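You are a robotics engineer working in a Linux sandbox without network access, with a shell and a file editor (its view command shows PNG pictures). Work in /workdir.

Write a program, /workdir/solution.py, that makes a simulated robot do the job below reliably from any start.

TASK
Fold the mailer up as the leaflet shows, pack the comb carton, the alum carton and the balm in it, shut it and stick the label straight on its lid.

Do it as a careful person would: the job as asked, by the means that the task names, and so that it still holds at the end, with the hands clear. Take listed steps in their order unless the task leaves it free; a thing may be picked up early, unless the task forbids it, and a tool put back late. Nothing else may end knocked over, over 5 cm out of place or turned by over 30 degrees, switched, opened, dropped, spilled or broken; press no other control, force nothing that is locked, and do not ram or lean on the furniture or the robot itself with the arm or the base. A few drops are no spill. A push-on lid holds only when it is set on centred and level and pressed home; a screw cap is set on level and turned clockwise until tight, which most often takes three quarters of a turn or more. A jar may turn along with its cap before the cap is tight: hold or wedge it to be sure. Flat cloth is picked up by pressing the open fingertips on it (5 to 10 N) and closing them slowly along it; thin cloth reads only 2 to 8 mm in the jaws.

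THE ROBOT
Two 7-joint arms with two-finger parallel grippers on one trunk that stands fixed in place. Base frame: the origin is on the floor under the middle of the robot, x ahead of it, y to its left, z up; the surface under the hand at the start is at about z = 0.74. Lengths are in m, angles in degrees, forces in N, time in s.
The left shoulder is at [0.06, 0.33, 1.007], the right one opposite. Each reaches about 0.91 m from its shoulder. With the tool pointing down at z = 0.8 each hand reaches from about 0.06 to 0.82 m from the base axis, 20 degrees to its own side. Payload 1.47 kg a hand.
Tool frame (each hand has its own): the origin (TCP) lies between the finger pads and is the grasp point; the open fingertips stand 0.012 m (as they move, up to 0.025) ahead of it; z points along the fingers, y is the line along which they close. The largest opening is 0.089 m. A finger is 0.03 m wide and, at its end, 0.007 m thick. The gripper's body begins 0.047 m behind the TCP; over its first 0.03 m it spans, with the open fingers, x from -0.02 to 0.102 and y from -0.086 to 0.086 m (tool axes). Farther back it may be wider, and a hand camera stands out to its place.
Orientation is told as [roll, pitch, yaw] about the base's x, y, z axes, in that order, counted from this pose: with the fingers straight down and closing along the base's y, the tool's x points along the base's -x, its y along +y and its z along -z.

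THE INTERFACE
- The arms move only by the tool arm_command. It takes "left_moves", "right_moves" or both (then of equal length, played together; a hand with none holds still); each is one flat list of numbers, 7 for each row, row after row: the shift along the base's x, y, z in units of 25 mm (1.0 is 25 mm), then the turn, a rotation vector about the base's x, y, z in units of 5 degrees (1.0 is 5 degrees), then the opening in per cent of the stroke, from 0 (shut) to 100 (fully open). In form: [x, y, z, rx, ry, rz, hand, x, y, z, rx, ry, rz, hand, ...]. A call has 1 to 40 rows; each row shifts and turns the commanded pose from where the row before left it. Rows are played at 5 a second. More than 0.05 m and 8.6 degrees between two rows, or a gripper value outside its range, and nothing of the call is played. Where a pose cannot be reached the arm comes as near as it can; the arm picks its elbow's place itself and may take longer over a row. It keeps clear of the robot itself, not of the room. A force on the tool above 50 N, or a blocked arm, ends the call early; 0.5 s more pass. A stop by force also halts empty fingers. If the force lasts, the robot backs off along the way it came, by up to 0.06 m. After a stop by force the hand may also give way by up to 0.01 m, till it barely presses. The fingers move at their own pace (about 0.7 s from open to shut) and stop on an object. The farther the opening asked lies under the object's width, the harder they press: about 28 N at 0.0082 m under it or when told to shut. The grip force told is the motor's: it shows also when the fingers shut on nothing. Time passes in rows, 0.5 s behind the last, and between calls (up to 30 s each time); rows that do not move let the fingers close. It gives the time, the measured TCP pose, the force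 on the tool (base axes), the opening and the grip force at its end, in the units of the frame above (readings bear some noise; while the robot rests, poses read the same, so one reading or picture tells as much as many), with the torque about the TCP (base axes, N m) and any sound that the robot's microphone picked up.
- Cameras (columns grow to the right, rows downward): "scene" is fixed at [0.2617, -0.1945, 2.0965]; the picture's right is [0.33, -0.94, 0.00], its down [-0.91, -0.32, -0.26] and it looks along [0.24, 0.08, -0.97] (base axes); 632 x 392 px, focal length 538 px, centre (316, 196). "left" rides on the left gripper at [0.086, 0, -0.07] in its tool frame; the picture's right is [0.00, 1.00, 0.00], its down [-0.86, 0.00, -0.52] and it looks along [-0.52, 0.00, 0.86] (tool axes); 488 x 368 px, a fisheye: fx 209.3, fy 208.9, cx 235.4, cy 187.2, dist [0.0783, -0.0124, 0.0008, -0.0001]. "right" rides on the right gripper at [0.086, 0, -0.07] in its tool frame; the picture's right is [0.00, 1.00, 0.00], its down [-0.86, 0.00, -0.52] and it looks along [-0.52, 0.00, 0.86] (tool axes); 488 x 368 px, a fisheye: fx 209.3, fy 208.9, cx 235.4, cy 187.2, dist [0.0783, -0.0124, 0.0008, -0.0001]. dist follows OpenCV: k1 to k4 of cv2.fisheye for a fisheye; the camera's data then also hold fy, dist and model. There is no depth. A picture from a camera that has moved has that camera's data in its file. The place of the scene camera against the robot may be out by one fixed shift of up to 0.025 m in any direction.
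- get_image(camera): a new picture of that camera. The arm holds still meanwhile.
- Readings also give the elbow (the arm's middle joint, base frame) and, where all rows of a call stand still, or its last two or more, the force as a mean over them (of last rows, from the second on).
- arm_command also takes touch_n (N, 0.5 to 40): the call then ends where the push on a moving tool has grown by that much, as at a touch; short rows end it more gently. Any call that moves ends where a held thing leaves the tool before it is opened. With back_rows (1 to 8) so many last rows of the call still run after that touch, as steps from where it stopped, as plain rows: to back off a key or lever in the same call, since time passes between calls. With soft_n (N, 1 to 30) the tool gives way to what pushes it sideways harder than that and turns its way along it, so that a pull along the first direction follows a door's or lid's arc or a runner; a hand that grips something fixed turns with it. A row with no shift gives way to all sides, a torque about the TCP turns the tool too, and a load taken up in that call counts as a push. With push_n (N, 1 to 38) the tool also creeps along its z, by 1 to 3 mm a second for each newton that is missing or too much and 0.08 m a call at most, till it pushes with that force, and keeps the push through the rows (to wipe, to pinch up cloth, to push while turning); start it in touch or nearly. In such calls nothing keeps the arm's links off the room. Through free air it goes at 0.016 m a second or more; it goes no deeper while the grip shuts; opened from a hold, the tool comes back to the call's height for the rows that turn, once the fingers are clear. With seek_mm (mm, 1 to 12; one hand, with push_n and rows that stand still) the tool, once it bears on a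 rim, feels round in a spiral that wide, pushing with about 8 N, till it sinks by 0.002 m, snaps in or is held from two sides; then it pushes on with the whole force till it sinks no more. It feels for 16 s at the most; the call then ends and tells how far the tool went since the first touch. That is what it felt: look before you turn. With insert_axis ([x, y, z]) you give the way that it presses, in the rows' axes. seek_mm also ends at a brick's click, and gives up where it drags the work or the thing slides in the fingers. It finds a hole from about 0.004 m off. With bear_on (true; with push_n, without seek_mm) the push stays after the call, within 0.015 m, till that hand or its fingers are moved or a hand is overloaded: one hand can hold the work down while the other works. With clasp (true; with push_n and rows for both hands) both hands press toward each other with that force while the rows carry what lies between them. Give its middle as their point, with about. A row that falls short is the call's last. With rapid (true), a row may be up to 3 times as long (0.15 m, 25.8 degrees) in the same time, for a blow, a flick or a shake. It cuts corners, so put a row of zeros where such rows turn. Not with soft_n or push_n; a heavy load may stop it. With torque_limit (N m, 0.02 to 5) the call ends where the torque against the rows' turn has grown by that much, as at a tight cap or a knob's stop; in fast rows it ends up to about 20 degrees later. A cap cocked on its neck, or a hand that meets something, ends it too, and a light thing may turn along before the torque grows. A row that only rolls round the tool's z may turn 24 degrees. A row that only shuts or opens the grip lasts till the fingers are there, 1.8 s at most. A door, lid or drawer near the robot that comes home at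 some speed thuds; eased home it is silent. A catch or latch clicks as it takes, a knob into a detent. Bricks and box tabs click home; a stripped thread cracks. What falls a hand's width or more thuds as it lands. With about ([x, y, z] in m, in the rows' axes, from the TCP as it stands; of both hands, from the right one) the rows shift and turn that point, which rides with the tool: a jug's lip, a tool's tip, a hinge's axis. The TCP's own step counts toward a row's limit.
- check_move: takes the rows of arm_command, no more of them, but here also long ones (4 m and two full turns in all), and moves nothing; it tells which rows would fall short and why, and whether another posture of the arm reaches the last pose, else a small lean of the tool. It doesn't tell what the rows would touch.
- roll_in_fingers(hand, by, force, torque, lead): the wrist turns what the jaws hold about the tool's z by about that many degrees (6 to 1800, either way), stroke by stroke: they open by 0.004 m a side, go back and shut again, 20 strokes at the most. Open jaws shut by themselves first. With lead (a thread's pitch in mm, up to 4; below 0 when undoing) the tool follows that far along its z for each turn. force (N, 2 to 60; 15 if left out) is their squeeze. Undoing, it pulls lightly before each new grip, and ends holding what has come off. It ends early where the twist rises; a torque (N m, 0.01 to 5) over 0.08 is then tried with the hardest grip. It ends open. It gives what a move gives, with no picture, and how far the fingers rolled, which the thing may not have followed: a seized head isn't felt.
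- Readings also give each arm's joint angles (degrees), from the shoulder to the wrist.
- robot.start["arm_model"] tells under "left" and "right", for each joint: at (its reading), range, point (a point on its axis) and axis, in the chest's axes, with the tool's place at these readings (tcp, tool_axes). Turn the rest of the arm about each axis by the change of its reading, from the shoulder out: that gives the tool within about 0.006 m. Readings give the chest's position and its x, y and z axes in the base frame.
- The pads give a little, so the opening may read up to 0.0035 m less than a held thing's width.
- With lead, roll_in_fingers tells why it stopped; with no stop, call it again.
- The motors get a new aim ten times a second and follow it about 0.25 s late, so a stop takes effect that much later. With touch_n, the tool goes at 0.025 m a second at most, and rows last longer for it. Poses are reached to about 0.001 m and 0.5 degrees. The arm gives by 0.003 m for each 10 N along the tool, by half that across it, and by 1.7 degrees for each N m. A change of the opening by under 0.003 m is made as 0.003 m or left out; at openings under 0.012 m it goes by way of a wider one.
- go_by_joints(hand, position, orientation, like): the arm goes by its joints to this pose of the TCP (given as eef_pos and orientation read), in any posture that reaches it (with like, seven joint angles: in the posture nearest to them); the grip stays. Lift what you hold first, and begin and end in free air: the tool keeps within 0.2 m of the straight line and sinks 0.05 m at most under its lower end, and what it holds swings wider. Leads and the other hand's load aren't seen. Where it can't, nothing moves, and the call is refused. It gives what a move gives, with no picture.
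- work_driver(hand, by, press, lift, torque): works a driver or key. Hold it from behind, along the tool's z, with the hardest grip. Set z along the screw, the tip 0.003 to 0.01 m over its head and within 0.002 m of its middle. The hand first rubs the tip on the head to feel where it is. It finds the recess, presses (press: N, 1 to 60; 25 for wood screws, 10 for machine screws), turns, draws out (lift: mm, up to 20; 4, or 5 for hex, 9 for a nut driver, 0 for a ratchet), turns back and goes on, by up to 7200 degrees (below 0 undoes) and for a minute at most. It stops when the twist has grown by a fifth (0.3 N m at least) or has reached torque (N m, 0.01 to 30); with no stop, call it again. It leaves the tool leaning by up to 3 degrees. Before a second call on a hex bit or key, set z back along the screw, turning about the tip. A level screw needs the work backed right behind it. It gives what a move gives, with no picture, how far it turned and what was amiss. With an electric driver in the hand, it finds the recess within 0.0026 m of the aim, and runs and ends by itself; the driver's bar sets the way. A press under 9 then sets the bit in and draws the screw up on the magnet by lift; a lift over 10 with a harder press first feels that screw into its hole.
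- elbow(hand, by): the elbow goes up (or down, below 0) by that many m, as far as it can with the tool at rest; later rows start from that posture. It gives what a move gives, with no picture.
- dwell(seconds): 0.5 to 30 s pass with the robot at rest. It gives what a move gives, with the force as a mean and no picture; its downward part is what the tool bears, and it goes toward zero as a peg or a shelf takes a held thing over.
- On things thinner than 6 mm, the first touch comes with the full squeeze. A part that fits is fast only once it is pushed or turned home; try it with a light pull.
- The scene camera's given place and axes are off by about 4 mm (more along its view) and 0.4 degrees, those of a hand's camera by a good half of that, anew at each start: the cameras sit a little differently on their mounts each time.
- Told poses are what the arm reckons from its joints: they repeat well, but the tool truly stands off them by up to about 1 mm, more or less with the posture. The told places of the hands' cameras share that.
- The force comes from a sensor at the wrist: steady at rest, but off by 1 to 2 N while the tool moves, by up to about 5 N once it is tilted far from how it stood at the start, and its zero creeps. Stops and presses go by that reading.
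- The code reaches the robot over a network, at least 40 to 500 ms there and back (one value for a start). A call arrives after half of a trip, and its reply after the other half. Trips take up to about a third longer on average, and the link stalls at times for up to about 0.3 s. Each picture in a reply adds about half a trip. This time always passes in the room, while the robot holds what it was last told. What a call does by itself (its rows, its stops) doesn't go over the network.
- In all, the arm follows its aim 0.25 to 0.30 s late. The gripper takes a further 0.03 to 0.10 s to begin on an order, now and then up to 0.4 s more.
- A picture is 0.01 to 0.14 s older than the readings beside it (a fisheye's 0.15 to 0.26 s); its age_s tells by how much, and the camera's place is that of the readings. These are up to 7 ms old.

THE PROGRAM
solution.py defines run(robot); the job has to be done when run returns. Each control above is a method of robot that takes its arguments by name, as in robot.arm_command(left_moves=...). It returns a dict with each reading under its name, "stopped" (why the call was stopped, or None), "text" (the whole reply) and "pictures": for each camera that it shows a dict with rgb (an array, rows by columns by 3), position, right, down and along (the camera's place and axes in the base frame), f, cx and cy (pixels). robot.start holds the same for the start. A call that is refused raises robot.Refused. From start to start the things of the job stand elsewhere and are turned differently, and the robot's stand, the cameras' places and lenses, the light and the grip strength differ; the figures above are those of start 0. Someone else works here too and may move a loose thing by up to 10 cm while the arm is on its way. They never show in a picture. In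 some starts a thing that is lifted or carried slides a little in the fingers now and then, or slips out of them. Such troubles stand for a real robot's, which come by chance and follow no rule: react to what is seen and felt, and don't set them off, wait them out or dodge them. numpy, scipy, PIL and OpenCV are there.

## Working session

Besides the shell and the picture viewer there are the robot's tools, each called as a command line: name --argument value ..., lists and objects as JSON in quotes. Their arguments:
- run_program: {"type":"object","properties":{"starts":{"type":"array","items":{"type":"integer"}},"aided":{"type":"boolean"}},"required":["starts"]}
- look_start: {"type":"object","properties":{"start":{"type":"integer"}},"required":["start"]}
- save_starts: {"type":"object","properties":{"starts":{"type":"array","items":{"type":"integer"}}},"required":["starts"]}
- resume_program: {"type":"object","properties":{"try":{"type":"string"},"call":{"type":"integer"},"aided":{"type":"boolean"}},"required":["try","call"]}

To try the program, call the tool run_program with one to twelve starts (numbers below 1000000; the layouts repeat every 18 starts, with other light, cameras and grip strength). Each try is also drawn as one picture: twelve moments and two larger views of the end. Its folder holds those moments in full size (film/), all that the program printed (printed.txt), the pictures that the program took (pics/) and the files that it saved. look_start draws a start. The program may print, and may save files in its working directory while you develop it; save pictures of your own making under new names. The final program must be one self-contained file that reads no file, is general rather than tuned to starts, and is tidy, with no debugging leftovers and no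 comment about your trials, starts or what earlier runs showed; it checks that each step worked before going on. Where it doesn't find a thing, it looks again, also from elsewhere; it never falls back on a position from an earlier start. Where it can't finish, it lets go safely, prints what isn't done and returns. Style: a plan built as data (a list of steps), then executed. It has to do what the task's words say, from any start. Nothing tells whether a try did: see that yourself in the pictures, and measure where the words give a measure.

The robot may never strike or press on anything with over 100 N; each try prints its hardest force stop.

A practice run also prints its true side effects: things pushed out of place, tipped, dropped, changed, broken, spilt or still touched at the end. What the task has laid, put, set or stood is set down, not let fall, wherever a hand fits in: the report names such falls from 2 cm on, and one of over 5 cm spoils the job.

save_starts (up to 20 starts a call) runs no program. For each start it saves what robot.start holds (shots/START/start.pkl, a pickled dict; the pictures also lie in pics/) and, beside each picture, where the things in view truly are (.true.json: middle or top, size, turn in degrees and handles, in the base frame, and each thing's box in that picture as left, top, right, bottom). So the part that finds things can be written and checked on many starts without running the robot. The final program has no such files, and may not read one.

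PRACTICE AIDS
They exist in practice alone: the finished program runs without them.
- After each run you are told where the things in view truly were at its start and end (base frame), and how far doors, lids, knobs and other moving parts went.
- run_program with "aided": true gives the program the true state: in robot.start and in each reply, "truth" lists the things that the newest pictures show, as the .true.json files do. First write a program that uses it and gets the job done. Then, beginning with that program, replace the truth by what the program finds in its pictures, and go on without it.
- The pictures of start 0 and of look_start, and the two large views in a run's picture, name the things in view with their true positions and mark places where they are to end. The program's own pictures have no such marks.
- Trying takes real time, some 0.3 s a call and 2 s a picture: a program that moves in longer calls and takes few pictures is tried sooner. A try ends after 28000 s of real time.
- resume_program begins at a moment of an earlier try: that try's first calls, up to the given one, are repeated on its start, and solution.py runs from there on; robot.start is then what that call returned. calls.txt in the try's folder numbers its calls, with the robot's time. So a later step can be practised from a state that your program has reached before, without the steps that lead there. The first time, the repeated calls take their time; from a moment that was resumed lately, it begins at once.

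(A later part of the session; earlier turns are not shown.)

run_program --starts '[36,38,39,41,42,44,45,48,50,51,52,53]' --aided true

```text
start 36: the program ran to its end; ended at 1189 s after 836 calls; force stops 0; side effects: none; picture: runs/067_start36/film.png
truly, at the start (base frame, m): mailer middle [0.483, -0.081, 0.741], turned -95.0 degrees; comb carton middle [0.646, 0.135, 0.748], turned -134.0 degrees; mailer inside top [0.487, -0.081, 0.743], turned -95.0 degrees; alum carton middle [0.547, 0.182, 0.748], turned 24.0 degrees; balm middle [0.675, 0.326, 0.748], turned 46.0 degrees; label middle [0.636, -0.384, 0.815], turned -57.0 degrees; mailer right outer wall middle [0.473, -0.196, 0.741], turned to -0.0 degrees (shut 90.0, open 0.0); mailer right wall top middle [0.469, -0.232, 0.741], turned to -0.0 degrees (shut 90.0, open 0.0); mailer right front ear middle [0.4, -0.172, 0.741], turned to -0.0 degrees (shut 90.0, open 0.0); mailer right inner wall middle [0.466, -0.267, 0.741], turned to -0.0 degrees (shut 90.0, open 0.0); mailer right back ear middle [0.548, -0.186, 0.741], turned to 0.0 degrees (shut 90.0, open 0.0); mailer front wall middle [0.408, -0.074, 0.741], turned to -0.0 degrees (shut 90.0, open 0.0); mailer back wall middle [0.559, -0.088, 0.741], turned to -0.0 degrees (shut 90.0, open 0.0); mailer right lid wing middle [0.623, -0.189, 0.741], turned to 0.0 degrees (shut 90.0, open 0.0); mailer left inner wall middle [0.5, 0.105, 0.741], turned to -0.0 degrees (shut 90.0, open 0.0); mailer left wall top middle [0.497, 0.071, 0.741], turned to -0.0 degrees (shut 90.0, open 0.0)
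truly, at the end (base frame, m): label middle [0.472, -0.018, 0.806], turned -93.0 degrees; mailer right wall top middle [0.47, -0.078, 0.807], turned to 84.2 degrees (shut 90.0, open 0.0); mailer left wall top middle [0.475, 0.083, 0.807], turned to 85.5 degrees (shut 90.0, open 0.0); mailer right outer wall middle [0.47, -0.081, 0.774], turned to 89.6 degrees (shut 90.0, open 0.0); mailer left outer wall middle [0.475, 0.086, 0.774], turned to 89.6 degrees (shut 90.0, open 0.0); mailer lid middle [0.473, 0.003, 0.805], turned to 91.5 degrees (shut 90.0, open 0.0); mailer front wall middle [0.429, 0.004, 0.774], turned to 89.3 degrees (shut 90.0, open 0.0); label feeder middle [0.687, -0.351, 0.777], turned -57.0 degrees
truly, parts that move: mailer right outer wall turns from 90 (shut) to 0 (open) degrees: -0 at the start, -0 to 90.4 on the way, 89.6 at the end; mailer right wall top turns from 90 (shut) to 0 (open) degrees: -0 at the start, -0 to 100 on the way, 84.2 at the end; mailer right front ear turns from 90 (shut) to 0 (open) degrees: -0 at the start, -1 to 90 on the way, 89.9 at the end; mailer right inner wall turns from 90 (shut) to 0 (open) degrees: -0 at the start, -0.1 to 110 on the way, 95.1 at the end; mailer right back ear turns from 90 (shut) to 0 (open) degrees: 0 at the start, -3.2 to 90 on the way, 89.9 at the end; mailer front wall turns from 90 (shut) to 0 (open) degrees: -0 at the start, -0 to 91.2 on the way, 89.3 at the end; mailer back wall turns from 90 (shut) to 0 (open) degrees: -0 at the start, -0 to 137.9 on the way, 91.1 at the end; mailer right lid wing turns from 90 (shut) to 0 (open) degrees: 0 at the start, -2.5 to 172 on the way, 100.9 at the end

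start 38: the program ran to its end; ended at 1475 s after 801 calls; force stops 0; side effects: none; picture: runs/067_start38/film.png
truly, at the start (base frame, m): mailer middle [0.313, 0.186, 0.741], turned -109.0 degrees; comb carton middle [0.529, 0.498, 0.748], turned 80.0 degrees; mailer inside top [0.316, 0.185, 0.743], turned -109.0 degrees; alum carton middle [0.324, 0.444, 0.748], turned -94.0 degrees; balm middle [0.474, 0.33, 0.748], turned -174.0 degrees; label middle [0.391, -0.269, 0.815], turned -78.0 degrees; mailer right lid wing middle [0.423, 0.048, 0.741], turned to 0.0 degrees (shut 90.0, open 0.0); mailer tuck flap middle [0.522, 0.115, 0.741], turned to -0.0 degrees (shut 90.0, open 0.0); mailer right back ear middle [0.351, 0.069, 0.741], turned to 0.0 degrees (shut 90.0, open 0.0); mailer lid middle [0.455, 0.138, 0.741], turned to -0.0 degrees (shut 90.0, open 0.0); mailer leaflet middle [0.73, 0.041, 0.873], turned -102.0 degrees; mailer back wall middle [0.385, 0.162, 0.741], turned to -0.0 degrees (shut 90.0, open 0.0); mailer left inner wall middle [0.373, 0.363, 0.741], turned to -0.0 degrees (shut 90.0, open 0.0); mailer right outer wall middle [0.275, 0.077, 0.741], turned to -0.0 degrees (shut 90.0, open 0.0); mailer right wall top middle [0.263, 0.043, 0.741], turned to -0.0 degrees (shut 90.0, open 0.0); label feeder middle [0.451, -0.256, 0.777], turned -78.0 degrees
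truly, at the end (base frame, m): label middle [0.401, 0.074, 0.806], turned -90.0 degrees; mailer right wall top middle [0.4, 0.014, 0.807], turned to 87.2 degrees (shut 90.0, open 0.0); mailer left wall top middle [0.401, 0.175, 0.807], turned to 82.2 degrees (shut 90.0, open 0.0); mailer right outer wall middle [0.4, 0.011, 0.774], turned to 89.6 degrees (shut 90.0, open 0.0); mailer left outer wall middle [0.401, 0.178, 0.774], turned to 89.6 degrees (shut 90.0, open 0.0); mailer right inner wall middle [0.4, 0.018, 0.775], turned to 92.1 degrees (shut 90.0, open 0.0); mailer lid middle [0.401, 0.095, 0.805], turned to 91.5 degrees (shut 90.0, open 0.0); label feeder middle [0.451, -0.256, 0.777], turned -78.0 degrees; mailer front wall middle [0.356, 0.095, 0.774], turned to 89.4 degrees (shut 90.0, open 0.0); mailer leaflet middle [0.73, 0.041, 0.873], turned -102.0 degrees
truly, parts that move: mailer right lid wing turns from 90 (shut) to 0 (open) degrees: 0 at the start, -0.7 to 172 on the way, 98 at the end; mailer tuck flap turns from 90 (shut) to 0 (open) degrees: -0 at the start, -1.1 to 115 on the way, 88.1 at the end; mailer right back ear turns from 90 (shut) to 0 (open) degrees: 0 at the start, -5.7 to 90 on the way, 89.3 at the end; mailer lid turns from 90 (shut) to 0 (open) degrees: -0 at the start, -8.1 to 91.5 on the way, 91.5 at the end; mailer back wall turns from 90 (shut) to 0 (open) degrees: -0 at the start, -0 to 139.4 on the way, 91 at the end; mailer left inner wall turns from 90 (shut) to 0 (open) degrees: -0 at the start, -0 to 110.3 on the way, 97.1 at the end; mailer right outer wall turns from 90 (shut) to 0 (open) degrees: -0 at the start, -0 to 90.4 on the way, 89.6 at the end; mailer right wall top turns from 90 (shut) to 0 (open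) degrees: -0 at the start, -0 to 99.6 on the way, 87.2 at the end

start 39: the program ran to its end; ended at 1305 s after 768 calls; force stops 0; side effects: order label is still touched; picture: runs/067_start39/film.png
truly, at the start (base frame, m): mailer middle [0.441, 0.086, 0.741], turned 113.0 degrees; comb carton middle [0.573, 0.385, 0.748], turned 21.0 degrees; mailer inside top [0.438, 0.084, 0.743], turned 113.0 degrees; alum carton middle [0.269, 0.343, 0.748], turned 99.0 degrees; balm middle [0.262, 0.252, 0.748], turned 41.0 degrees; label middle [0.348, -0.236, 0.815], turned -127.0 degrees; mailer left outer wall middle [0.487, -0.021, 0.741], turned to -0.0 degrees (shut 90.0, open 0.0); mailer left back ear middle [0.411, -0.034, 0.741], turned to 0.0 degrees (shut 90.0, open 0.0); mailer left wall top middle [0.501, -0.054, 0.741], turned to -0.0 degrees (shut 90.0, open 0.0); mailer left front ear middle [0.548, 0.024, 0.741], turned to -0.0 degrees (shut 90.0, open 0.0); mailer back wall middle [0.371, 0.056, 0.741], turned to -0.0 degrees (shut 90.0, open 0.0); mailer left inner wall middle [0.514, -0.086, 0.741], turned to -0.0 degrees (shut 90.0, open 0.0); mailer front wall middle [0.511, 0.115, 0.741], turned to -0.0 degrees (shut 90.0, open 0.0); mailer left lid wing middle [0.341, -0.06, 0.741], turned to 0.0 degrees (shut 90.0, open 0.0); mailer lid middle [0.303, 0.027, 0.741], turned to -0.0 degrees (shut 90.0, open 0.0); mailer right back ear middle [0.334, 0.148, 0.741], turned to 0.0 degrees (shut 90.0, open 0.0)
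truly, at the end (base frame, m): label middle [0.305, -0.27, 0.825], turned -127.0 degrees; label feeder middle [0.397, -0.273, 0.777], turned -127.0 degrees; mailer left wall top middle [0.422, 0.162, 0.807], turned to 85.0 degrees (shut 90.0, open 0.0); mailer left lid wing middle [0.424, 0.152, 0.782], turned to 94.1 degrees (shut 90.0, open 0.0); mailer left outer wall middle [0.422, 0.165, 0.774], turned to 89.6 degrees (shut 90.0, open 0.0); mailer left inner wall middle [0.422, 0.158, 0.775], turned to 94.4 degrees (shut 90.0, open 0.0); mailer lid middle [0.419, 0.082, 0.805], turned to 91.4 degrees (shut 90.0, open 0.0); mailer front wall middle [0.375, 0.084, 0.774], turned to 89.3 degrees (shut 90.0, open 0.0); mailer right wall top middle [0.416, 0.002, 0.807], turned to 89.6 degrees (shut 90.0, open 0.0); mailer right outer wall middle [0.415, -0.002, 0.774], turned to 89.6 degrees (shut 90.0, open 0.0); mailer right inner wall middle [0.416, 0.005, 0.775], turned to 89.7 degrees (shut 90.0, open 0.0)
truly, parts that move: mailer left outer wall turns from 90 (shut) to 0 (open) degrees: -0 at the start, -0.1 to 90.4 on the way, 89.6 at the end; mailer left back ear turns from 90 (shut) to 0 (open) degrees: 0 at the start, -3.6 to 90 on the way, 89.3 at the end; mailer left wall top turns from 90 (shut) to 0 (open) degrees: -0 at the start, -0.9 to 98.6 on the way, 85 at the end; mailer left front ear turns from 90 (shut) to 0 (open) degrees: -0 at the start, -0.9 to 90 on the way, 89.3 at the end; mailer back wall turns from 90 (shut) to 0 (open) degrees: -0 at the start, -0 to 138 on the way, 91.1 at the end; mailer left inner wall turns from 90 (shut) to 0 (open) degrees: -0 at the start, -0 to 111.2 on the way, 94.4 at the end; mailer front wall turns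 from 90 (shut) to 0 (open) degrees: -0 at the start, -0 to 91.2 on the way, 89.3 at the end; mailer left lid wing turns from 90 (shut) to 0 (open) degrees: 0 at the start, -2.6 to 172 on the way, 94.1 at the end

start 41: the program ran to its end; ended at 1530 s after 863 calls; force stops 0; side effects: none; picture: runs/067_start41/film.png
truly, at the start (base frame, m): mailer middle [0.469, 0.035, 0.741], turned 113.0 degrees; comb carton middle [0.416, 0.347, 0.748], turned 124.0 degrees; mailer inside top [0.465, 0.033, 0.743], turned 113.0 degrees; alum carton middle [0.305, 0.282, 0.748], turned 130.0 degrees; balm middle [0.281, 0.175, 0.748], turned -12.0 degrees; label middle [0.317, -0.242, 0.815], turned -68.0 degrees; label feeder middle [0.374, -0.219, 0.777], turned -68.0 degrees; mailer left back ear middle [0.44, -0.085, 0.741], turned to 0.0 degrees (shut 90.0, open 0.0); mailer left outer wall middle [0.515, -0.072, 0.741], turned to -0.0 degrees (shut 90.0, open 0.0); mailer left wall top middle [0.529, -0.105, 0.741], turned to -0.0 degrees (shut 90.0, open 0.0); mailer left lid wing middle [0.37, -0.111, 0.741], turned to 0.0 degrees (shut 90.0, open 0.0); mailer left inner wall middle [0.543, -0.137, 0.741], turned to -0.0 degrees (shut 90.0, open 0.0); mailer back wall middle [0.399, 0.005, 0.741], turned to -0.0 degrees (shut 90.0, open 0.0); mailer lid middle [0.331, -0.024, 0.741], turned to -0.0 degrees (shut 90.0, open 0.0); mailer left front ear middle [0.576, -0.026, 0.741], turned to -0.0 degrees (shut 90.0, open 0.0); mailer tuck flap middle [0.266, -0.052, 0.741], turned to -0.0 degrees (shut 90.0, open 0.0)
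truly, at the end (base frame, m): label middle [0.502, 0.081, 0.806], turned -91.0 degrees; mailer right wall top middle [0.5, 0.019, 0.807], turned to 85.0 degrees (shut 90.0, open 0.0); mailer left wall top middle [0.504, 0.18, 0.807], turned to 85.1 degrees (shut 90.0, open 0.0); mailer right outer wall middle [0.5, 0.016, 0.774], turned to 89.6 degrees (shut 90.0, open 0.0); mailer left outer wall middle [0.505, 0.183, 0.774], turned to 89.6 degrees (shut 90.0, open 0.0); mailer right inner wall middle [0.5, 0.023, 0.775], turned to 94.3 degrees (shut 90.0, open 0.0); label feeder middle [0.374, -0.219, 0.777], turned -68.0 degrees; mailer lid middle [0.503, 0.099, 0.805], turned to 91.5 degrees (shut 90.0, open 0.0); mailer front wall middle [0.458, 0.101, 0.774], turned to 89.4 degrees (shut 90.0, open 0.0); mailer leaflet middle [0.799, 0.136, 0.873], turned -88.0 degrees
truly, parts that move: mailer left back ear turns from 90 (shut) to 0 (open) degrees: 0 at the start, -4.3 to 90 on the way, 89.3 at the end; mailer left outer wall turns from 90 (shut) to 0 (open) degrees: -0 at the start, -0.3 to 90.4 on the way, 89.6 at the end; mailer left wall top turns from 90 (shut) to 0 (open) degrees: -0 at the start, -0.8 to 99.7 on the way, 85.1 at the end; mailer left lid wing turns from 90 (shut) to 0 (open) degrees: 0 at the start, -3.5 to 172 on the way, 101.5 at the end; mailer left inner wall turns from 90 (shut) to 0 (open) degrees: -0 at the start, -0 to 109.7 on the way, 94.2 at the end; mailer back wall turns from 90 (shut) to 0 (open) degrees: -0 at the start, -0 to 138.5 on the way, 91 at the end; mailer lid turns from 90 (shut) to 0 (open) degrees: -0 at the start, -7 to 91.5 on the way, 91.5 at the end; mailer left front ear turns from 90 (shut) to 0 (open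) degrees: -0 at the start, -1 to 90 on the way, 89.3 at the end

start 42: the program ran to its end; ended at 1252 s after 918 calls; force stops 0; side effects: none; picture: runs/067_start42/film.png
truly, at the start (base frame, m): mailer middle [0.312, -0.038, 0.741], turned -110.0 degrees; comb carton middle [0.552, 0.299, 0.748], turned -99.0 degrees; mailer inside top [0.315, -0.04, 0.743], turned -110.0 degrees; alum carton middle [0.346, 0.379, 0.748], turned -59.0 degrees; balm middle [0.348, 0.264, 0.748], turned -23.0 degrees; label middle [0.284, -0.361, 0.815], turned -81.0 degrees; mailer lid middle [0.453, -0.089, 0.741], turned to -0.0 degrees (shut 90.0, open 0.0); mailer right lid wing middle [0.419, -0.179, 0.741], turned to 0.0 degrees (shut 90.0, open 0.0); mailer tuck flap middle [0.519, -0.113, 0.741], turned to -0.0 degrees (shut 90.0, open 0.0); mailer back wall middle [0.383, -0.064, 0.741], turned to -0.0 degrees (shut 90.0, open 0.0); mailer right back ear middle [0.348, -0.156, 0.741], turned to 0.0 degrees (shut 90.0, open 0.0); mailer left lid wing middle [0.484, 0.001, 0.741], turned to 0.0 degrees (shut 90.0, open 0.0); mailer left back ear middle [0.415, 0.029, 0.741], turned to 0.0 degrees (shut 90.0, open 0.0); mailer right outer wall middle [0.272, -0.147, 0.741], turned to -0.0 degrees (shut 90.0, open 0.0); mailer right wall top middle [0.26, -0.181, 0.741], turned to -0.0 degrees (shut 90.0, open 0.0); mailer left inner wall middle [0.375, 0.137, 0.741], turned to -0.0 degrees (shut 90.0, open 0.0)
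truly, at the end (base frame, m): label middle [0.415, -0.021, 0.806], turned -92.0 degrees; mailer right wall top middle [0.414, -0.081, 0.807], turned to 85.4 degrees (shut 90.0, open 0.0); mailer left wall top middle [0.42, 0.08, 0.807], turned to 86.2 degrees (shut 90.0, open 0.0); mailer right outer wall middle [0.413, -0.084, 0.774], turned to 89.6 degrees (shut 90.0, open 0.0); mailer left outer wall middle [0.42, 0.083, 0.774], turned to 89.6 degrees (shut 90.0, open 0.0); mailer right lid wing middle [0.417, -0.068, 0.782], turned to 101.1 degrees (shut 90.0, open 0.0); mailer right inner wall middle [0.414, -0.077, 0.775], turned to 94.0 degrees (shut 90.0, open 0.0); mailer left inner wall middle [0.42, 0.076, 0.775], turned to 93.1 degrees (shut 90.0, open 0.0); label feeder middle [0.344, -0.352, 0.777], turned -81.0 degrees; mailer lid middle [0.417, -0.001, 0.805], turned to 91.5 degrees (shut 90.0, open 0.0); mailer front wall middle [0.373, 0.001, 0.774], turned to 89.3 degrees (shut 90.0, open 0.0); mailer back wall middle [0.46, -0.002, 0.774], turned to 91.1 degrees (shut 90.0, open 0.0); mailer leaflet middle [0.749, 0.093, 0.873], turned -100.0 degrees
truly, parts that move: mailer lid turns from 90 (shut) to 0 (open) degrees: -0 at the start, -8.1 to 91.5 on the way, 91.5 at the end; mailer right lid wing turns from 90 (shut) to 0 (open) degrees: 0 at the start, -0.1 to 172 on the way, 101.1 at the end; mailer tuck flap turns from 90 (shut) to 0 (open) degrees: -0 at the start, -0.8 to 115 on the way, 88.1 at the end; mailer back wall turns from 90 (shut) to 0 (open) degrees: -0 at the start, -0 to 138.5 on the way, 91.1 at the end; mailer right back ear turns from 90 (shut) to 0 (open) degrees: 0 at the start, -3.8 to 90 on the way, 89.3 at the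 end; mailer left lid wing turns from 90 (shut) to 0 (open) degrees: 0 at the start, -1.8 to 172 on the way, 93.6 at the end; mailer left back ear turns from 90 (shut) to 0 (open) degrees: 0 at the start, -3.8 to 90 on the way, 90 at the end; mailer right outer wall turns from 90 (shut) to 0 (open) degrees: -0 at the start, -0 to 90.4 on the way, 89.6 at the end

start 44: the program ran to its end; ended at 1202 s after 863 calls; force stops 0; side effects: none; picture: runs/067_start44/film.png
truly, at the start (base frame, m): mailer middle [0.319, 0.104, 0.741], turned -110.0 degrees; comb carton middle [0.58, 0.261, 0.748], turned -121.0 degrees; mailer inside top [0.323, 0.102, 0.743], turned -110.0 degrees; alum carton middle [0.398, 0.35, 0.748], turned 32.0 degrees; balm middle [0.326, 0.436, 0.748], turned -137.0 degrees; label middle [0.326, -0.299, 0.815], turned -97.0 degrees; mailer left inner wall middle [0.382, 0.28, 0.741], turned to -0.0 degrees (shut 90.0, open 0.0); mailer left wall top middle [0.37, 0.247, 0.741], turned to -0.0 degrees (shut 90.0, open 0.0); mailer right lid wing middle [0.428, -0.036, 0.741], turned to 0.0 degrees (shut 90.0, open 0.0); mailer right back ear middle [0.356, -0.014, 0.741], turned to 0.0 degrees (shut 90.0, open 0.0); mailer left outer wall middle [0.358, 0.213, 0.741], turned to -0.0 degrees (shut 90.0, open 0.0); mailer right outer wall middle [0.281, -0.006, 0.741], turned to -0.0 degrees (shut 90.0, open 0.0); mailer right wall top middle [0.269, -0.039, 0.741], turned to -0.0 degrees (shut 90.0, open 0.0); mailer lid middle [0.461, 0.053, 0.741], turned to -0.0 degrees (shut 90.0, open 0.0); mailer back wall middle [0.391, 0.078, 0.741], turned to -0.0 degrees (shut 90.0, open 0.0); mailer right inner wall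 middle [0.257, -0.072, 0.741], turned to -0.0 degrees (shut 90.0, open 0.0)
truly, at the end (base frame, m): label middle [0.405, 0.037, 0.806], turned -94.0 degrees; mailer left wall top middle [0.413, 0.139, 0.807], turned to 85.7 degrees (shut 90.0, open 0.0); mailer right wall top middle [0.402, -0.021, 0.807], turned to 84.4 degrees (shut 90.0, open 0.0); mailer left outer wall middle [0.414, 0.142, 0.774], turned to 89.6 degrees (shut 90.0, open 0.0); mailer right outer wall middle [0.401, -0.025, 0.774], turned to 89.6 degrees (shut 90.0, open 0.0); mailer right inner wall middle [0.402, -0.018, 0.776], turned to 94.9 degrees (shut 90.0, open 0.0); mailer lid middle [0.408, 0.059, 0.805], turned to 91.5 degrees (shut 90.0, open 0.0); label feeder middle [0.386, -0.307, 0.777], turned -97.0 degrees; mailer front wall middle [0.364, 0.062, 0.774], turned to 89.3 degrees (shut 90.0, open 0.0); mailer leaflet middle [0.724, -0.038, 0.873], turned -106.0 degrees
truly, parts that move: mailer left inner wall turns from 90 (shut) to 0 (open) degrees: -0 at the start, -0 to 110.1 on the way, 93.7 at the end; mailer left wall top turns from 90 (shut) to 0 (open) degrees: -0 at the start, -0.8 to 99.8 on the way, 85.7 at the end; mailer right lid wing turns from 90 (shut) to 0 (open) degrees: 0 at the start, -0.1 to 172 on the way, 101.2 at the end; mailer right back ear turns from 90 (shut) to 0 (open) degrees: 0 at the start, -3.5 to 90 on the way, 89.6 at the end; mailer left outer wall turns from 90 (shut) to 0 (open) degrees: -0 at the start, -0.5 to 90.4 on the way, 89.6 at the end; mailer right outer wall turns from 90 (shut) to 0 (open) degrees: -0 at the start, -0 to 90.4 on the way, 89.6 at the end; mailer right wall top turns from 90 (shut) to 0 (open) degrees: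 -0 at the start, -0 to 99.9 on the way, 84.4 at the end; mailer lid turns from 90 (shut) to 0 (open) degrees: -0 at the start, -7.8 to 91.5 on the way, 91.5 at the end

start 45: the program ran to its end; ended at 1126 s after 795 calls; force stops 0; side effects: none; picture: runs/067_start45/film.png
truly, at the start (base frame, m): mailer middle [0.326, 0.043, 0.741], turned -115.0 degrees; comb carton middle [0.576, 0.381, 0.748], turned 127.0 degrees; mailer inside top [0.329, 0.041, 0.743], turned -115.0 degrees; alum carton middle [0.448, 0.342, 0.748], turned -93.0 degrees; balm middle [0.363, 0.447, 0.748], turned 51.0 degrees; label middle [0.419, -0.225, 0.815], turned -103.0 degrees; mailer lid middle [0.462, -0.021, 0.741], turned to -0.0 degrees (shut 90.0, open 0.0); mailer tuck flap middle [0.526, -0.051, 0.741], turned to -0.0 degrees (shut 90.0, open 0.0); mailer back wall middle [0.395, 0.011, 0.741], turned to -0.0 degrees (shut 90.0, open 0.0); mailer left lid wing middle [0.501, 0.066, 0.741], turned to 0.0 degrees (shut 90.0, open 0.0); mailer right lid wing middle [0.42, -0.106, 0.741], turned to 0.0 degrees (shut 90.0, open 0.0); mailer left back ear middle [0.435, 0.101, 0.741], turned to 0.0 degrees (shut 90.0, open 0.0); mailer right back ear middle [0.351, -0.078, 0.741], turned to 0.0 degrees (shut 90.0, open 0.0); label feeder middle [0.478, -0.239, 0.777], turned -103.0 degrees; mailer left outer wall middle [0.375, 0.148, 0.741], turned to -0.0 degrees (shut 90.0, open 0.0); mailer right outer wall middle [0.276, -0.062, 0.741], turned to -0.0 degrees (shut 90.0, open 0.0)
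truly, at the end (base frame, m): label middle [0.395, 0.082, 0.806], turned -91.0 degrees; mailer left wall top middle [0.4, 0.184, 0.807], turned to 87.1 degrees (shut 90.0, open 0.0); mailer right wall top middle [0.396, 0.023, 0.807], turned to 86.3 degrees (shut 90.0, open 0.0); mailer left outer wall middle [0.401, 0.187, 0.774], turned to 89.6 degrees (shut 90.0, open 0.0); mailer right outer wall middle [0.396, 0.02, 0.774], turned to 89.6 degrees (shut 90.0, open 0.0); mailer right inner wall middle [0.396, 0.027, 0.775], turned to 93.1 degrees (shut 90.0, open 0.0); mailer lid middle [0.398, 0.103, 0.805], turned to 91.5 degrees (shut 90.0, open 0.0); label feeder middle [0.478, -0.239, 0.777], turned -103.0 degrees; mailer front wall middle [0.354, 0.105, 0.774], turned to 89.3 degrees (shut 90.0, open 0.0); mailer leaflet middle [0.741, 0.082, 0.873], turned -101.0 degrees
truly, parts that move: mailer lid turns from 90 (shut) to 0 (open) degrees: -0 at the start, -7.6 to 91.5 on the way, 91.5 at the end; mailer tuck flap turns from 90 (shut) to 0 (open) degrees: -0 at the start, -0.4 to 115 on the way, 88.1 at the end; mailer back wall turns from 90 (shut) to 0 (open) degrees: -0 at the start, -0 to 138.5 on the way, 91.1 at the end; mailer left lid wing turns from 90 (shut) to 0 (open) degrees: 0 at the start, -3.1 to 172 on the way, 101.2 at the end; mailer right lid wing turns from 90 (shut) to 0 (open) degrees: 0 at the start, 0 to 172 on the way, 94.7 at the end; mailer left back ear turns from 90 (shut) to 0 (open) degrees: 0 at the start, -3.9 to 90 on the way, 89.3 at the end; mailer right back ear turns from 90 (shut) to 0 (open) degrees: 0 at the start, -3.5 to 90.1 on the way, 89.9 at the end; mailer left outer wall turns from 90 (shut) to 0 (open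) degrees: -0 at the start, -0.1 to 90.4 on the way, 89.6 at the end

start 48: the program ran to its end; ended at 1153 s after 853 calls; force stops 0; side effects: none; picture: runs/067_start48/film.png
truly, at the start (base frame, m): mailer middle [0.35, 0.031, 0.741], turned -83.0 degrees; comb carton middle [0.465, 0.235, 0.748], turned 22.0 degrees; mailer inside top [0.354, 0.031, 0.743], turned -83.0 degrees; alum carton middle [0.432, 0.398, 0.748], turned -84.0 degrees; balm middle [0.323, 0.382, 0.748], turned -111.0 degrees; label middle [0.335, -0.263, 0.815], turned -84.0 degrees; mailer right back ear middle [0.435, -0.059, 0.741], turned to 0.0 degrees (shut 90.0, open 0.0); mailer right outer wall middle [0.363, -0.084, 0.741], turned to -0.0 degrees (shut 90.0, open 0.0); mailer right wall top middle [0.367, -0.12, 0.741], turned to -0.0 degrees (shut 90.0, open 0.0); mailer back wall middle [0.426, 0.04, 0.741], turned to -0.0 degrees (shut 90.0, open 0.0); mailer right front ear middle [0.288, -0.076, 0.741], turned to -0.0 degrees (shut 90.0, open 0.0); mailer right inner wall middle [0.371, -0.155, 0.741], turned to -0.0 degrees (shut 90.0, open 0.0); mailer right lid wing middle [0.509, -0.047, 0.741], turned to 0.0 degrees (shut 90.0, open 0.0); mailer front wall middle [0.275, 0.022, 0.741], turned to 0.0 degrees (shut 90.0, open 0.0); mailer lid middle [0.5, 0.048, 0.741], turned to -0.0 degrees (shut 90.0, open 0.0); label feeder middle [0.396, -0.256, 0.777], turned -84.0 degrees
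truly, at the end (base frame, m): label middle [0.482, 0.059, 0.806], turned -91.0 degrees; mailer right wall top middle [0.48, -0.001, 0.807], turned to 87.6 degrees (shut 90.0, open 0.0); mailer left wall top middle [0.485, 0.159, 0.807], turned to 84.0 degrees (shut 90.0, open 0.0); mailer right outer wall middle [0.48, -0.004, 0.774], turned to 89.6 degrees (shut 90.0, open 0.0); mailer left outer wall middle [0.486, 0.163, 0.774], turned to 89.6 degrees (shut 90.0, open 0.0); mailer right inner wall middle [0.48, 0.003, 0.775], turned to 91.7 degrees (shut 90.0, open 0.0); mailer left inner wall middle [0.485, 0.155, 0.776], turned to 95.3 degrees (shut 90.0, open 0.0); label feeder middle [0.396, -0.256, 0.777], turned -84.0 degrees; mailer lid middle [0.483, 0.079, 0.805], turned to 91.5 degrees (shut 90.0, open 0.0); mailer front wall middle [0.439, 0.08, 0.774], turned to 89.3 degrees (shut 90.0, open 0.0); mailer back wall middle [0.526, 0.078, 0.774], turned to 91.0 degrees (shut 90.0, open 0.0); mailer leaflet middle [0.764, 0.129, 0.873], turned -81.0 degrees
truly, parts that move: mailer right back ear turns from 90 (shut) to 0 (open) degrees: 0 at the start, -2.7 to 90 on the way, 89.9 at the end; mailer right outer wall turns from 90 (shut) to 0 (open) degrees: -0 at the start, -0 to 90.4 on the way, 89.6 at the end; mailer right wall top turns from 90 (shut) to 0 (open) degrees: -0 at the start, -0 to 99.7 on the way, 87.6 at the end; mailer back wall turns from 90 (shut) to 0 (open) degrees: -0 at the start, -0 to 137.6 on the way, 91 at the end; mailer right front ear turns from 90 (shut) to 0 (open) degrees: -0 at the start, -1 to 90.1 on the way, 89.3 at the end; mailer right inner wall turns from 90 (shut) to 0 (open) degrees: -0 at the start, -0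 to 108.9 on the way, 91.7 at the end; mailer right lid wing turns from 90 (shut) to 0 (open) degrees: 0 at the start, -1.5 to 172 on the way, 94.2 at the end; mailer front wall turns from 90 (shut) to 0 (open) degrees: 0 at the start, 0 to 91.2 on the way, 89.3 at the end

start 50: the program ran to its end; ended at 1236 s after 818 calls; force stops 0; side effects: none; picture: runs/067_start50/film.png
truly, at the start (base frame, m): mailer middle [0.419, 0.006, 0.741], turned -117.0 degrees; comb carton middle [0.643, 0.12, 0.748], turned -43.0 degrees; mailer inside top [0.423, 0.004, 0.743], turned -117.0 degrees; alum carton middle [0.391, 0.208, 0.748], turned 127.0 degrees; balm middle [0.518, 0.316, 0.748], turned -102.0 degrees; label middle [0.599, -0.35, 0.815], turned -69.0 degrees; mailer left front ear middle [0.397, 0.127, 0.741], turned to -0.0 degrees (shut 90.0, open 0.0); mailer left inner wall middle [0.502, 0.173, 0.741], turned to -0.0 degrees (shut 90.0, open 0.0); mailer left wall top middle [0.487, 0.142, 0.741], turned to -0.0 degrees (shut 90.0, open 0.0); mailer right back ear middle [0.441, -0.116, 0.741], turned to 0.0 degrees (shut 90.0, open 0.0); mailer left outer wall middle [0.471, 0.11, 0.741], turned to -0.0 degrees (shut 90.0, open 0.0); mailer right lid wing middle [0.51, -0.146, 0.741], turned to 0.0 degrees (shut 90.0, open 0.0); mailer right outer wall middle [0.367, -0.098, 0.741], turned to -0.0 degrees (shut 90.0, open 0.0); mailer right wall top middle [0.351, -0.13, 0.741], turned to -0.0 degrees (shut 90.0, open 0.0); mailer right inner wall middle [0.336, -0.161, 0.741], turned to -0.0 degrees (shut 90.0, open 0.0); mailer back wall middle [0.487, -0.028, 0.741], turned to -0.0 degrees (shut 90.0, open 0.0)
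truly, at the end (base frame, m): label middle [0.47, -0.018, 0.806], turned -92.0 degrees; mailer left wall top middle [0.474, 0.083, 0.807], turned to 84.6 degrees (shut 90.0, open 0.0); mailer right wall top middle [0.47, -0.077, 0.807], turned to 88.4 degrees (shut 90.0, open 0.0); mailer left outer wall middle [0.474, 0.086, 0.774], turned to 89.6 degrees (shut 90.0, open 0.0); mailer right outer wall middle [0.47, -0.081, 0.774], turned to 89.6 degrees (shut 90.0, open 0.0); mailer left inner wall middle [0.474, 0.079, 0.776], turned to 94.7 degrees (shut 90.0, open 0.0); mailer lid middle [0.472, 0.003, 0.805], turned to 91.5 degrees (shut 90.0, open 0.0); mailer front wall middle [0.428, 0.004, 0.774], turned to 89.3 degrees (shut 90.0, open 0.0); label feeder middle [0.656, -0.328, 0.777], turned -69.0 degrees
truly, parts that move: mailer left front ear turns from 90 (shut) to 0 (open) degrees: -0 at the start, -1 to 90 on the way, 89.3 at the end; mailer left inner wall turns from 90 (shut) to 0 (open) degrees: -0 at the start, -0 to 109.6 on the way, 94.7 at the end; mailer left wall top turns from 90 (shut) to 0 (open) degrees: -0 at the start, -0.8 to 99.7 on the way, 84.6 at the end; mailer right back ear turns from 90 (shut) to 0 (open) degrees: 0 at the start, -3.4 to 90 on the way, 89.8 at the end; mailer left outer wall turns from 90 (shut) to 0 (open) degrees: -0 at the start, -0.3 to 90.4 on the way, 89.6 at the end; mailer right lid wing turns from 90 (shut) to 0 (open) degrees: 0 at the start, -1.4 to 172 on the way, 101.3 at the end; mailer right outer wall turns from 90 (shut) to 0 (open) degrees: -0 at the start, -0 to 90.4 on the way, 89.6 at the end; mailer right wall top turns from 90 (shut) to 0 (open) degrees: -0 at the start, -0 to 99.9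 on the way, 88.4 at the end

start 51: the program ran to its end; ended at 1199 s after 820 calls; force stops 0; side effects: none; picture: runs/067_start51/film.png
truly, at the start (base frame, m): mailer middle [0.506, -0.065, 0.741], turned -126.0 degrees; comb carton middle [0.653, 0.337, 0.748], turned 171.0 degrees; mailer inside top [0.509, -0.067, 0.743], turned -126.0 degrees; alum carton middle [0.57, 0.245, 0.748], turned -67.0 degrees; balm middle [0.426, 0.185, 0.748], turned 145.0 degrees; label middle [0.572, -0.361, 0.815], turned -52.0 degrees; mailer right outer wall middle [0.437, -0.158, 0.741], turned to -0.0 degrees (shut 90.0, open 0.0); mailer right wall top middle [0.416, -0.187, 0.741], turned to -0.0 degrees (shut 90.0, open 0.0); mailer right front ear middle [0.388, -0.101, 0.741], turned to -0.0 degrees (shut 90.0, open 0.0); mailer right back ear middle [0.508, -0.188, 0.741], turned to 0.0 degrees (shut 90.0, open 0.0); mailer right inner wall middle [0.396, -0.216, 0.741], turned to -0.0 degrees (shut 90.0, open 0.0); mailer front wall middle [0.445, -0.02, 0.741], turned to 0.0 degrees (shut 90.0, open 0.0); mailer back wall middle [0.567, -0.109, 0.741], turned to -0.0 degrees (shut 90.0, open 0.0); mailer left front ear middle [0.504, 0.059, 0.741], turned to -0.0 degrees (shut 90.0, open 0.0); mailer right lid wing middle [0.57, -0.229, 0.741], turned to 0.0 degrees (shut 90.0, open 0.0); mailer lid middle [0.627, -0.153, 0.741], turned to -0.0 degrees (shut 90.0, open 0.0)
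truly, at the end (base frame, m): label middle [0.468, -0.022, 0.806], turned -92.0 degrees; mailer right wall top middle [0.467, -0.082, 0.807], turned to 85.5 degrees (shut 90.0, open 0.0); mailer left wall top middle [0.474, 0.078, 0.807], turned to 83.5 degrees (shut 90.0, open 0.0); mailer right outer wall middle [0.467, -0.086, 0.774], turned to 89.6 degrees (shut 90.0, open 0.0); mailer left outer wall middle [0.474, 0.081, 0.774], turned to 89.6 degrees (shut 90.0, open 0.0); mailer right lid wing middle [0.471, -0.07, 0.782], turned to 101.2 degrees (shut 90.0, open 0.0); mailer right inner wall middle [0.467, -0.079, 0.775], turned to 93.8 degrees (shut 90.0, open 0.0); mailer lid middle [0.471, -0.002, 0.805], turned to 91.5 degrees (shut 90.0, open 0.0); mailer front wall middle [0.427, -0.001, 0.774], turned to 89.3 degrees (shut 90.0, open 0.0); label feeder middle [0.62, -0.324, 0.777], turned -52.0 degrees
truly, parts that move: mailer right outer wall turns from 90 (shut) to 0 (open) degrees: -0 at the start, -0 to 90.4 on the way, 89.6 at the end; mailer right wall top turns from 90 (shut) to 0 (open) degrees: -0 at the start, -0 to 99.8 on the way, 85.5 at the end; mailer right front ear turns from 90 (shut) to 0 (open) degrees: -0 at the start, -1.1 to 90.1 on the way, 89.3 at the end; mailer right back ear turns from 90 (shut) to 0 (open) degrees: 0 at the start, -3.6 to 90 on the way, 89.3 at the end; mailer right inner wall turns from 90 (shut) to 0 (open) degrees: -0 at the start, -0 to 110.2 on the way, 93.8 at the end; mailer front wall turns from 90 (shut) to 0 (open) degrees: 0 at the start, 0 to 91.2 on the way, 89.3 at the end; mailer back wall turns from 90 (shut) to 0 (open) degrees: -0 at the start, -0.1 to 138.6 on the way, 91.1 at the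 end; mailer left front ear turns from 90 (shut) to 0 (open) degrees: -0 at the start, -1.1 to 90 on the way, 89.3 at the end

start 52: the program ran to its end; ended at 1270 s after 851 calls; force stops 0; side effects: none; picture: runs/067_start52/film.png
truly, at the start (base frame, m): mailer middle [0.336, 0.134, 0.741], turned -108.0 degrees; comb carton middle [0.608, 0.346, 0.748], turned 3.0 degrees; mailer inside top [0.34, 0.133, 0.743], turned -108.0 degrees; alum carton middle [0.421, 0.385, 0.748], turned 163.0 degrees; balm middle [0.367, 0.495, 0.748], turned 44.0 degrees; label middle [0.324, -0.238, 0.815], turned -73.0 degrees; mailer lid middle [0.479, 0.088, 0.741], turned to -0.0 degrees (shut 90.0, open 0.0); mailer back wall middle [0.409, 0.111, 0.741], turned to -0.0 degrees (shut 90.0, open 0.0); mailer right lid wing middle [0.449, -0.003, 0.741], turned to 0.0 degrees (shut 90.0, open 0.0); mailer tuck flap middle [0.547, 0.066, 0.741], turned to -0.0 degrees (shut 90.0, open 0.0); mailer right back ear middle [0.376, 0.017, 0.741], turned to 0.0 degrees (shut 90.0, open 0.0); mailer left lid wing middle [0.508, 0.178, 0.741], turned to 0.0 degrees (shut 90.0, open 0.0); mailer left back ear middle [0.438, 0.205, 0.741], turned to 0.0 degrees (shut 90.0, open 0.0); mailer left inner wall middle [0.394, 0.312, 0.741], turned to -0.0 degrees (shut 90.0, open 0.0); mailer right outer wall middle [0.3, 0.024, 0.741], turned to -0.0 degrees (shut 90.0, open 0.0); mailer left wall top middle [0.383, 0.279, 0.741], turned to -0.0 degrees (shut 90.0, open 0.0)
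truly, at the end (base frame, m): label middle [0.47, 0.095, 0.806], turned -95.0 degrees; mailer right wall top middle [0.467, 0.034, 0.807], turned to 84.1 degrees (shut 90.0, open 0.0); mailer left wall top middle [0.481, 0.194, 0.807], turned to 83.9 degrees (shut 90.0, open 0.0); mailer right outer wall middle [0.467, 0.031, 0.774], turned to 89.6 degrees (shut 90.0, open 0.0); mailer left outer wall middle [0.481, 0.197, 0.774], turned to 89.6 degrees (shut 90.0, open 0.0); mailer right inner wall middle [0.467, 0.038, 0.776], turned to 95.2 degrees (shut 90.0, open 0.0); mailer left inner wall middle [0.48, 0.19, 0.776], turned to 95.4 degrees (shut 90.0, open 0.0); label feeder middle [0.382, -0.221, 0.777], turned -73.0 degrees; mailer lid middle [0.474, 0.114, 0.805], turned to 91.5 degrees (shut 90.0, open 0.0); mailer front wall middle [0.43, 0.118, 0.774], turned to 89.3 degrees (shut 90.0, open 0.0); mailer leaflet middle [0.812, 0.028, 0.873], turned -81.0 degrees
truly, parts that move: mailer lid turns from 90 (shut) to 0 (open) degrees: -0 at the start, -7 to 91.5 on the way, 91.5 at the end; mailer back wall turns from 90 (shut) to 0 (open) degrees: -0 at the start, -0 to 138.4 on the way, 91.1 at the end; mailer right lid wing turns from 90 (shut) to 0 (open) degrees: 0 at the start, -0.1 to 172 on the way, 101.3 at the end; mailer tuck flap turns from 90 (shut) to 0 (open) degrees: -0 at the start, -0.1 to 115 on the way, 88.1 at the end; mailer right back ear turns from 90 (shut) to 0 (open) degrees: 0 at the start, -3.8 to 90.1 on the way, 90 at the end; mailer left lid wing turns from 90 (shut) to 0 (open) degrees: 0 at the start, -2.7 to 172 on the way, 101.3 at the end; mailer left back ear turns from 90 (shut) to 0 (open) degrees: 0 at the start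, -3.8 to 90 on the way, 89.3 at the end; mailer left inner wall turns from 90 (shut) to 0 (open) degrees: -0 at the start, -0 to 110.1 on the way, 95.4 at the end

start 53: the program ran to its end; ended at 1147 s after 788 calls; force stops 0; side effects: none; picture: runs/067_start53/film.png
truly, at the start (base frame, m): mailer middle [0.523, 0.006, 0.741], turned -84.0 degrees; comb carton middle [0.725, 0.213, 0.748], turned 43.0 degrees; mailer inside top [0.527, 0.006, 0.743], turned -84.0 degrees; alum carton middle [0.626, 0.296, 0.748], turned 26.0 degrees; balm middle [0.421, 0.208, 0.748], turned -79.0 degrees; label middle [0.534, -0.373, 0.815], turned -97.0 degrees; mailer right front ear middle [0.459, -0.1, 0.741], turned to -0.0 degrees (shut 90.0, open 0.0); mailer right wall top middle [0.539, -0.145, 0.741], turned to -0.0 degrees (shut 90.0, open 0.0); mailer right inner wall middle [0.542, -0.18, 0.741], turned to -0.0 degrees (shut 90.0, open 0.0); mailer right outer wall middle [0.535, -0.109, 0.741], turned to -0.0 degrees (shut 90.0, open 0.0); mailer left inner wall middle [0.505, 0.192, 0.741], turned to -0.0 degrees (shut 90.0, open 0.0); mailer left wall top middle [0.508, 0.157, 0.741], turned to -0.0 degrees (shut 90.0, open 0.0); mailer left front ear middle [0.44, 0.097, 0.741], turned to -0.0 degrees (shut 90.0, open 0.0); mailer front wall middle [0.448, -0.002, 0.741], turned to 0.0 degrees (shut 90.0, open 0.0); mailer left outer wall middle [0.512, 0.121, 0.741], turned to -0.0 degrees (shut 90.0, open 0.0); mailer right back ear middle [0.607, -0.085, 0.741], turned to 0.0 degrees (shut 90.0, open 0.0)
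truly, at the end (base frame, m): label middle [0.472, -0.017, 0.806], turned -93.0 degrees; mailer right wall top middle [0.469, -0.078, 0.807], turned to 85.3 degrees (shut 90.0, open 0.0); mailer left wall top middle [0.478, 0.082, 0.807], turned to 84.6 degrees (shut 90.0, open 0.0); mailer right outer wall middle [0.468, -0.081, 0.774], turned to 89.6 degrees (shut 90.0, open 0.0); mailer left outer wall middle [0.478, 0.085, 0.774], turned to 89.6 degrees (shut 90.0, open 0.0); mailer left inner wall middle [0.477, 0.078, 0.776], turned to 94.7 degrees (shut 90.0, open 0.0); mailer lid middle [0.473, 0.002, 0.805], turned to 91.5 degrees (shut 90.0, open 0.0); mailer front wall middle [0.429, 0.004, 0.774], turned to 89.3 degrees (shut 90.0, open 0.0); label feeder middle [0.594, -0.38, 0.777], turned -97.0 degrees
truly, parts that move: mailer right front ear turns from 90 (shut) to 0 (open) degrees: -0 at the start, -1 to 90.1 on the way, 89.3 at the end; mailer right wall top turns from 90 (shut) to 0 (open) degrees: -0 at the start, -0.1 to 99.4 on the way, 85.3 at the end; mailer right inner wall turns from 90 (shut) to 0 (open) degrees: -0 at the start, -0 to 110.3 on the way, 94 at the end; mailer right outer wall turns from 90 (shut) to 0 (open) degrees: -0 at the start, -0 to 90.4 on the way, 89.6 at the end; mailer left inner wall turns from 90 (shut) to 0 (open) degrees: -0 at the start, -0 to 109.8 on the way, 94.7 at the end; mailer left wall top turns from 90 (shut) to 0 (open) degrees: -0 at the start, -0.9 to 100 on the way, 84.6 at the end; mailer left front ear turns from 90 (shut) to 0 (open) degrees: -0 at the start, -1 to 90 on the way, 89.3 at the end; mailer front wall turns from 90 (shut) to 0 (open) degrees: 0 at the start, 0 to 91.2 on the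 way, 89.3 at the end
```

```bash
cd /workdir/dev && ./brief 067 2>&1 | cut -c1-220
```

```text
# 067_start36 L0
  836 stuck [20.2,0.5,0.0] -1.0  [471,4,-91] err [-1.5,1.1,0.7]
END 836 t 1188 max err [3.7,2.8,0.8]
wall 22:18 23:03 cpu 149
# 067_start38 L2
  801 stuck [19.4,1.4,0.0] -0.4  [399,94,-90] err [0.4,-0.8,0.0]
END 801 t 1473 max err [8.5,2.1,2.5]
wall 22:19 23:11 cpu 152
# 067_start39 L3
lay the mailer square to the robot: the load slipped from the fingers.
lay the label on the lid: a hand fell short of its pose.
lay the label on the lid: a hand fell short of its pose.
lay the label on the lid: a hand fell short of its pose.
FAILED 22 lay the label on the lid
wall 22:18 23:06 cpu 155
# 067_start41 L5
pack the alum carton: the fingers missed the alum carton.
  863 stuck [18.5,0.8,0.0] 0.5  [502,98,-92] err [-0.3,-0.5,0.2]
END 863 t 1529 max err [4.0,2.6,1.4]
wall 22:19 23:12 cpu 157
# 067_start42 L6
make room for the front wall: the mailer does not follow the fingers.
  918 stuck [20.1,-0.5,0.0] 0.2  [415,-2,-92] err [-0.6,-1.6,-0.3]
END 918 t 1251 max err [3.1,3.0,0.9]
wall 22:20 23:06 cpu 155
# 067_start44 L8
  863 stuck [20.6,-0.4,0.0] 0.1  [407,57,-94] err [0.9,-1.6,-0.3]
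END 863 t 1202 max err [2.3,2.7,1.2]
wall 22:19 23:03 cpu 142
# 067_start45 L9
  795 stuck [20.0,-1.7,0.0] -0.2  [397,103,-92] err [0.5,-1.2,0.3]
END 795 t 1125 max err [1.2,3.1,1.1]
wall 22:18 23:01 cpu 129
# 067_start48 L12
roll and lock the left side: the side wall did not roll together.
  853 stuck [19.6,0.8,0.0] 0.7  [484,80,-92] err [1.6,0.8,0.3]
END 853 t 1153 max err [2.5,2.0,0.8]
wall 22:20 23:02 cpu 138
# 067_start50 L14
lay the mailer square to the robot: the load slipped from the fingers.
  818 stuck [20.1,-0.4,0.0] -0.6  [470,3,-91] err [-1.9,-0.4,-0.3]
END 818 t 1235 max err [3.0,2.0,1.3]
wall 22:19 23:04 cpu 144
# 067_start51 L15
  820 stuck [18.9,-1.2,0.0] 0.6  [469,-3,-93] err [-1.5,-1.1,-0.6] l=92/85
END 820 t 1199 max err [3.6,2.0,1.4]
wall 22:19 23:03 cpu 160
# 067_start52 L16
turn the left front ear in: the ear sprang back.
pack the comb carton: the mailer does not look as expected.
  851 stuck [19.5,-1.3,0.0] -0.1  [473,114,-95] err [-0.9,-0.5,0.0]
END 851 t 1269 max err [2.1,3.6,1.4]
wall 22:20 23:06 cpu 143
# 067_start53 L17
  786 stuck [19.2,0.7,0.0] 0.0  [472,3,-93] err [0.4,0.2,-0.2] l=92/87
END 786 t 1146 max err [1.7,3.2,1.1]
wall 22:18 23:01 cpu 144
```

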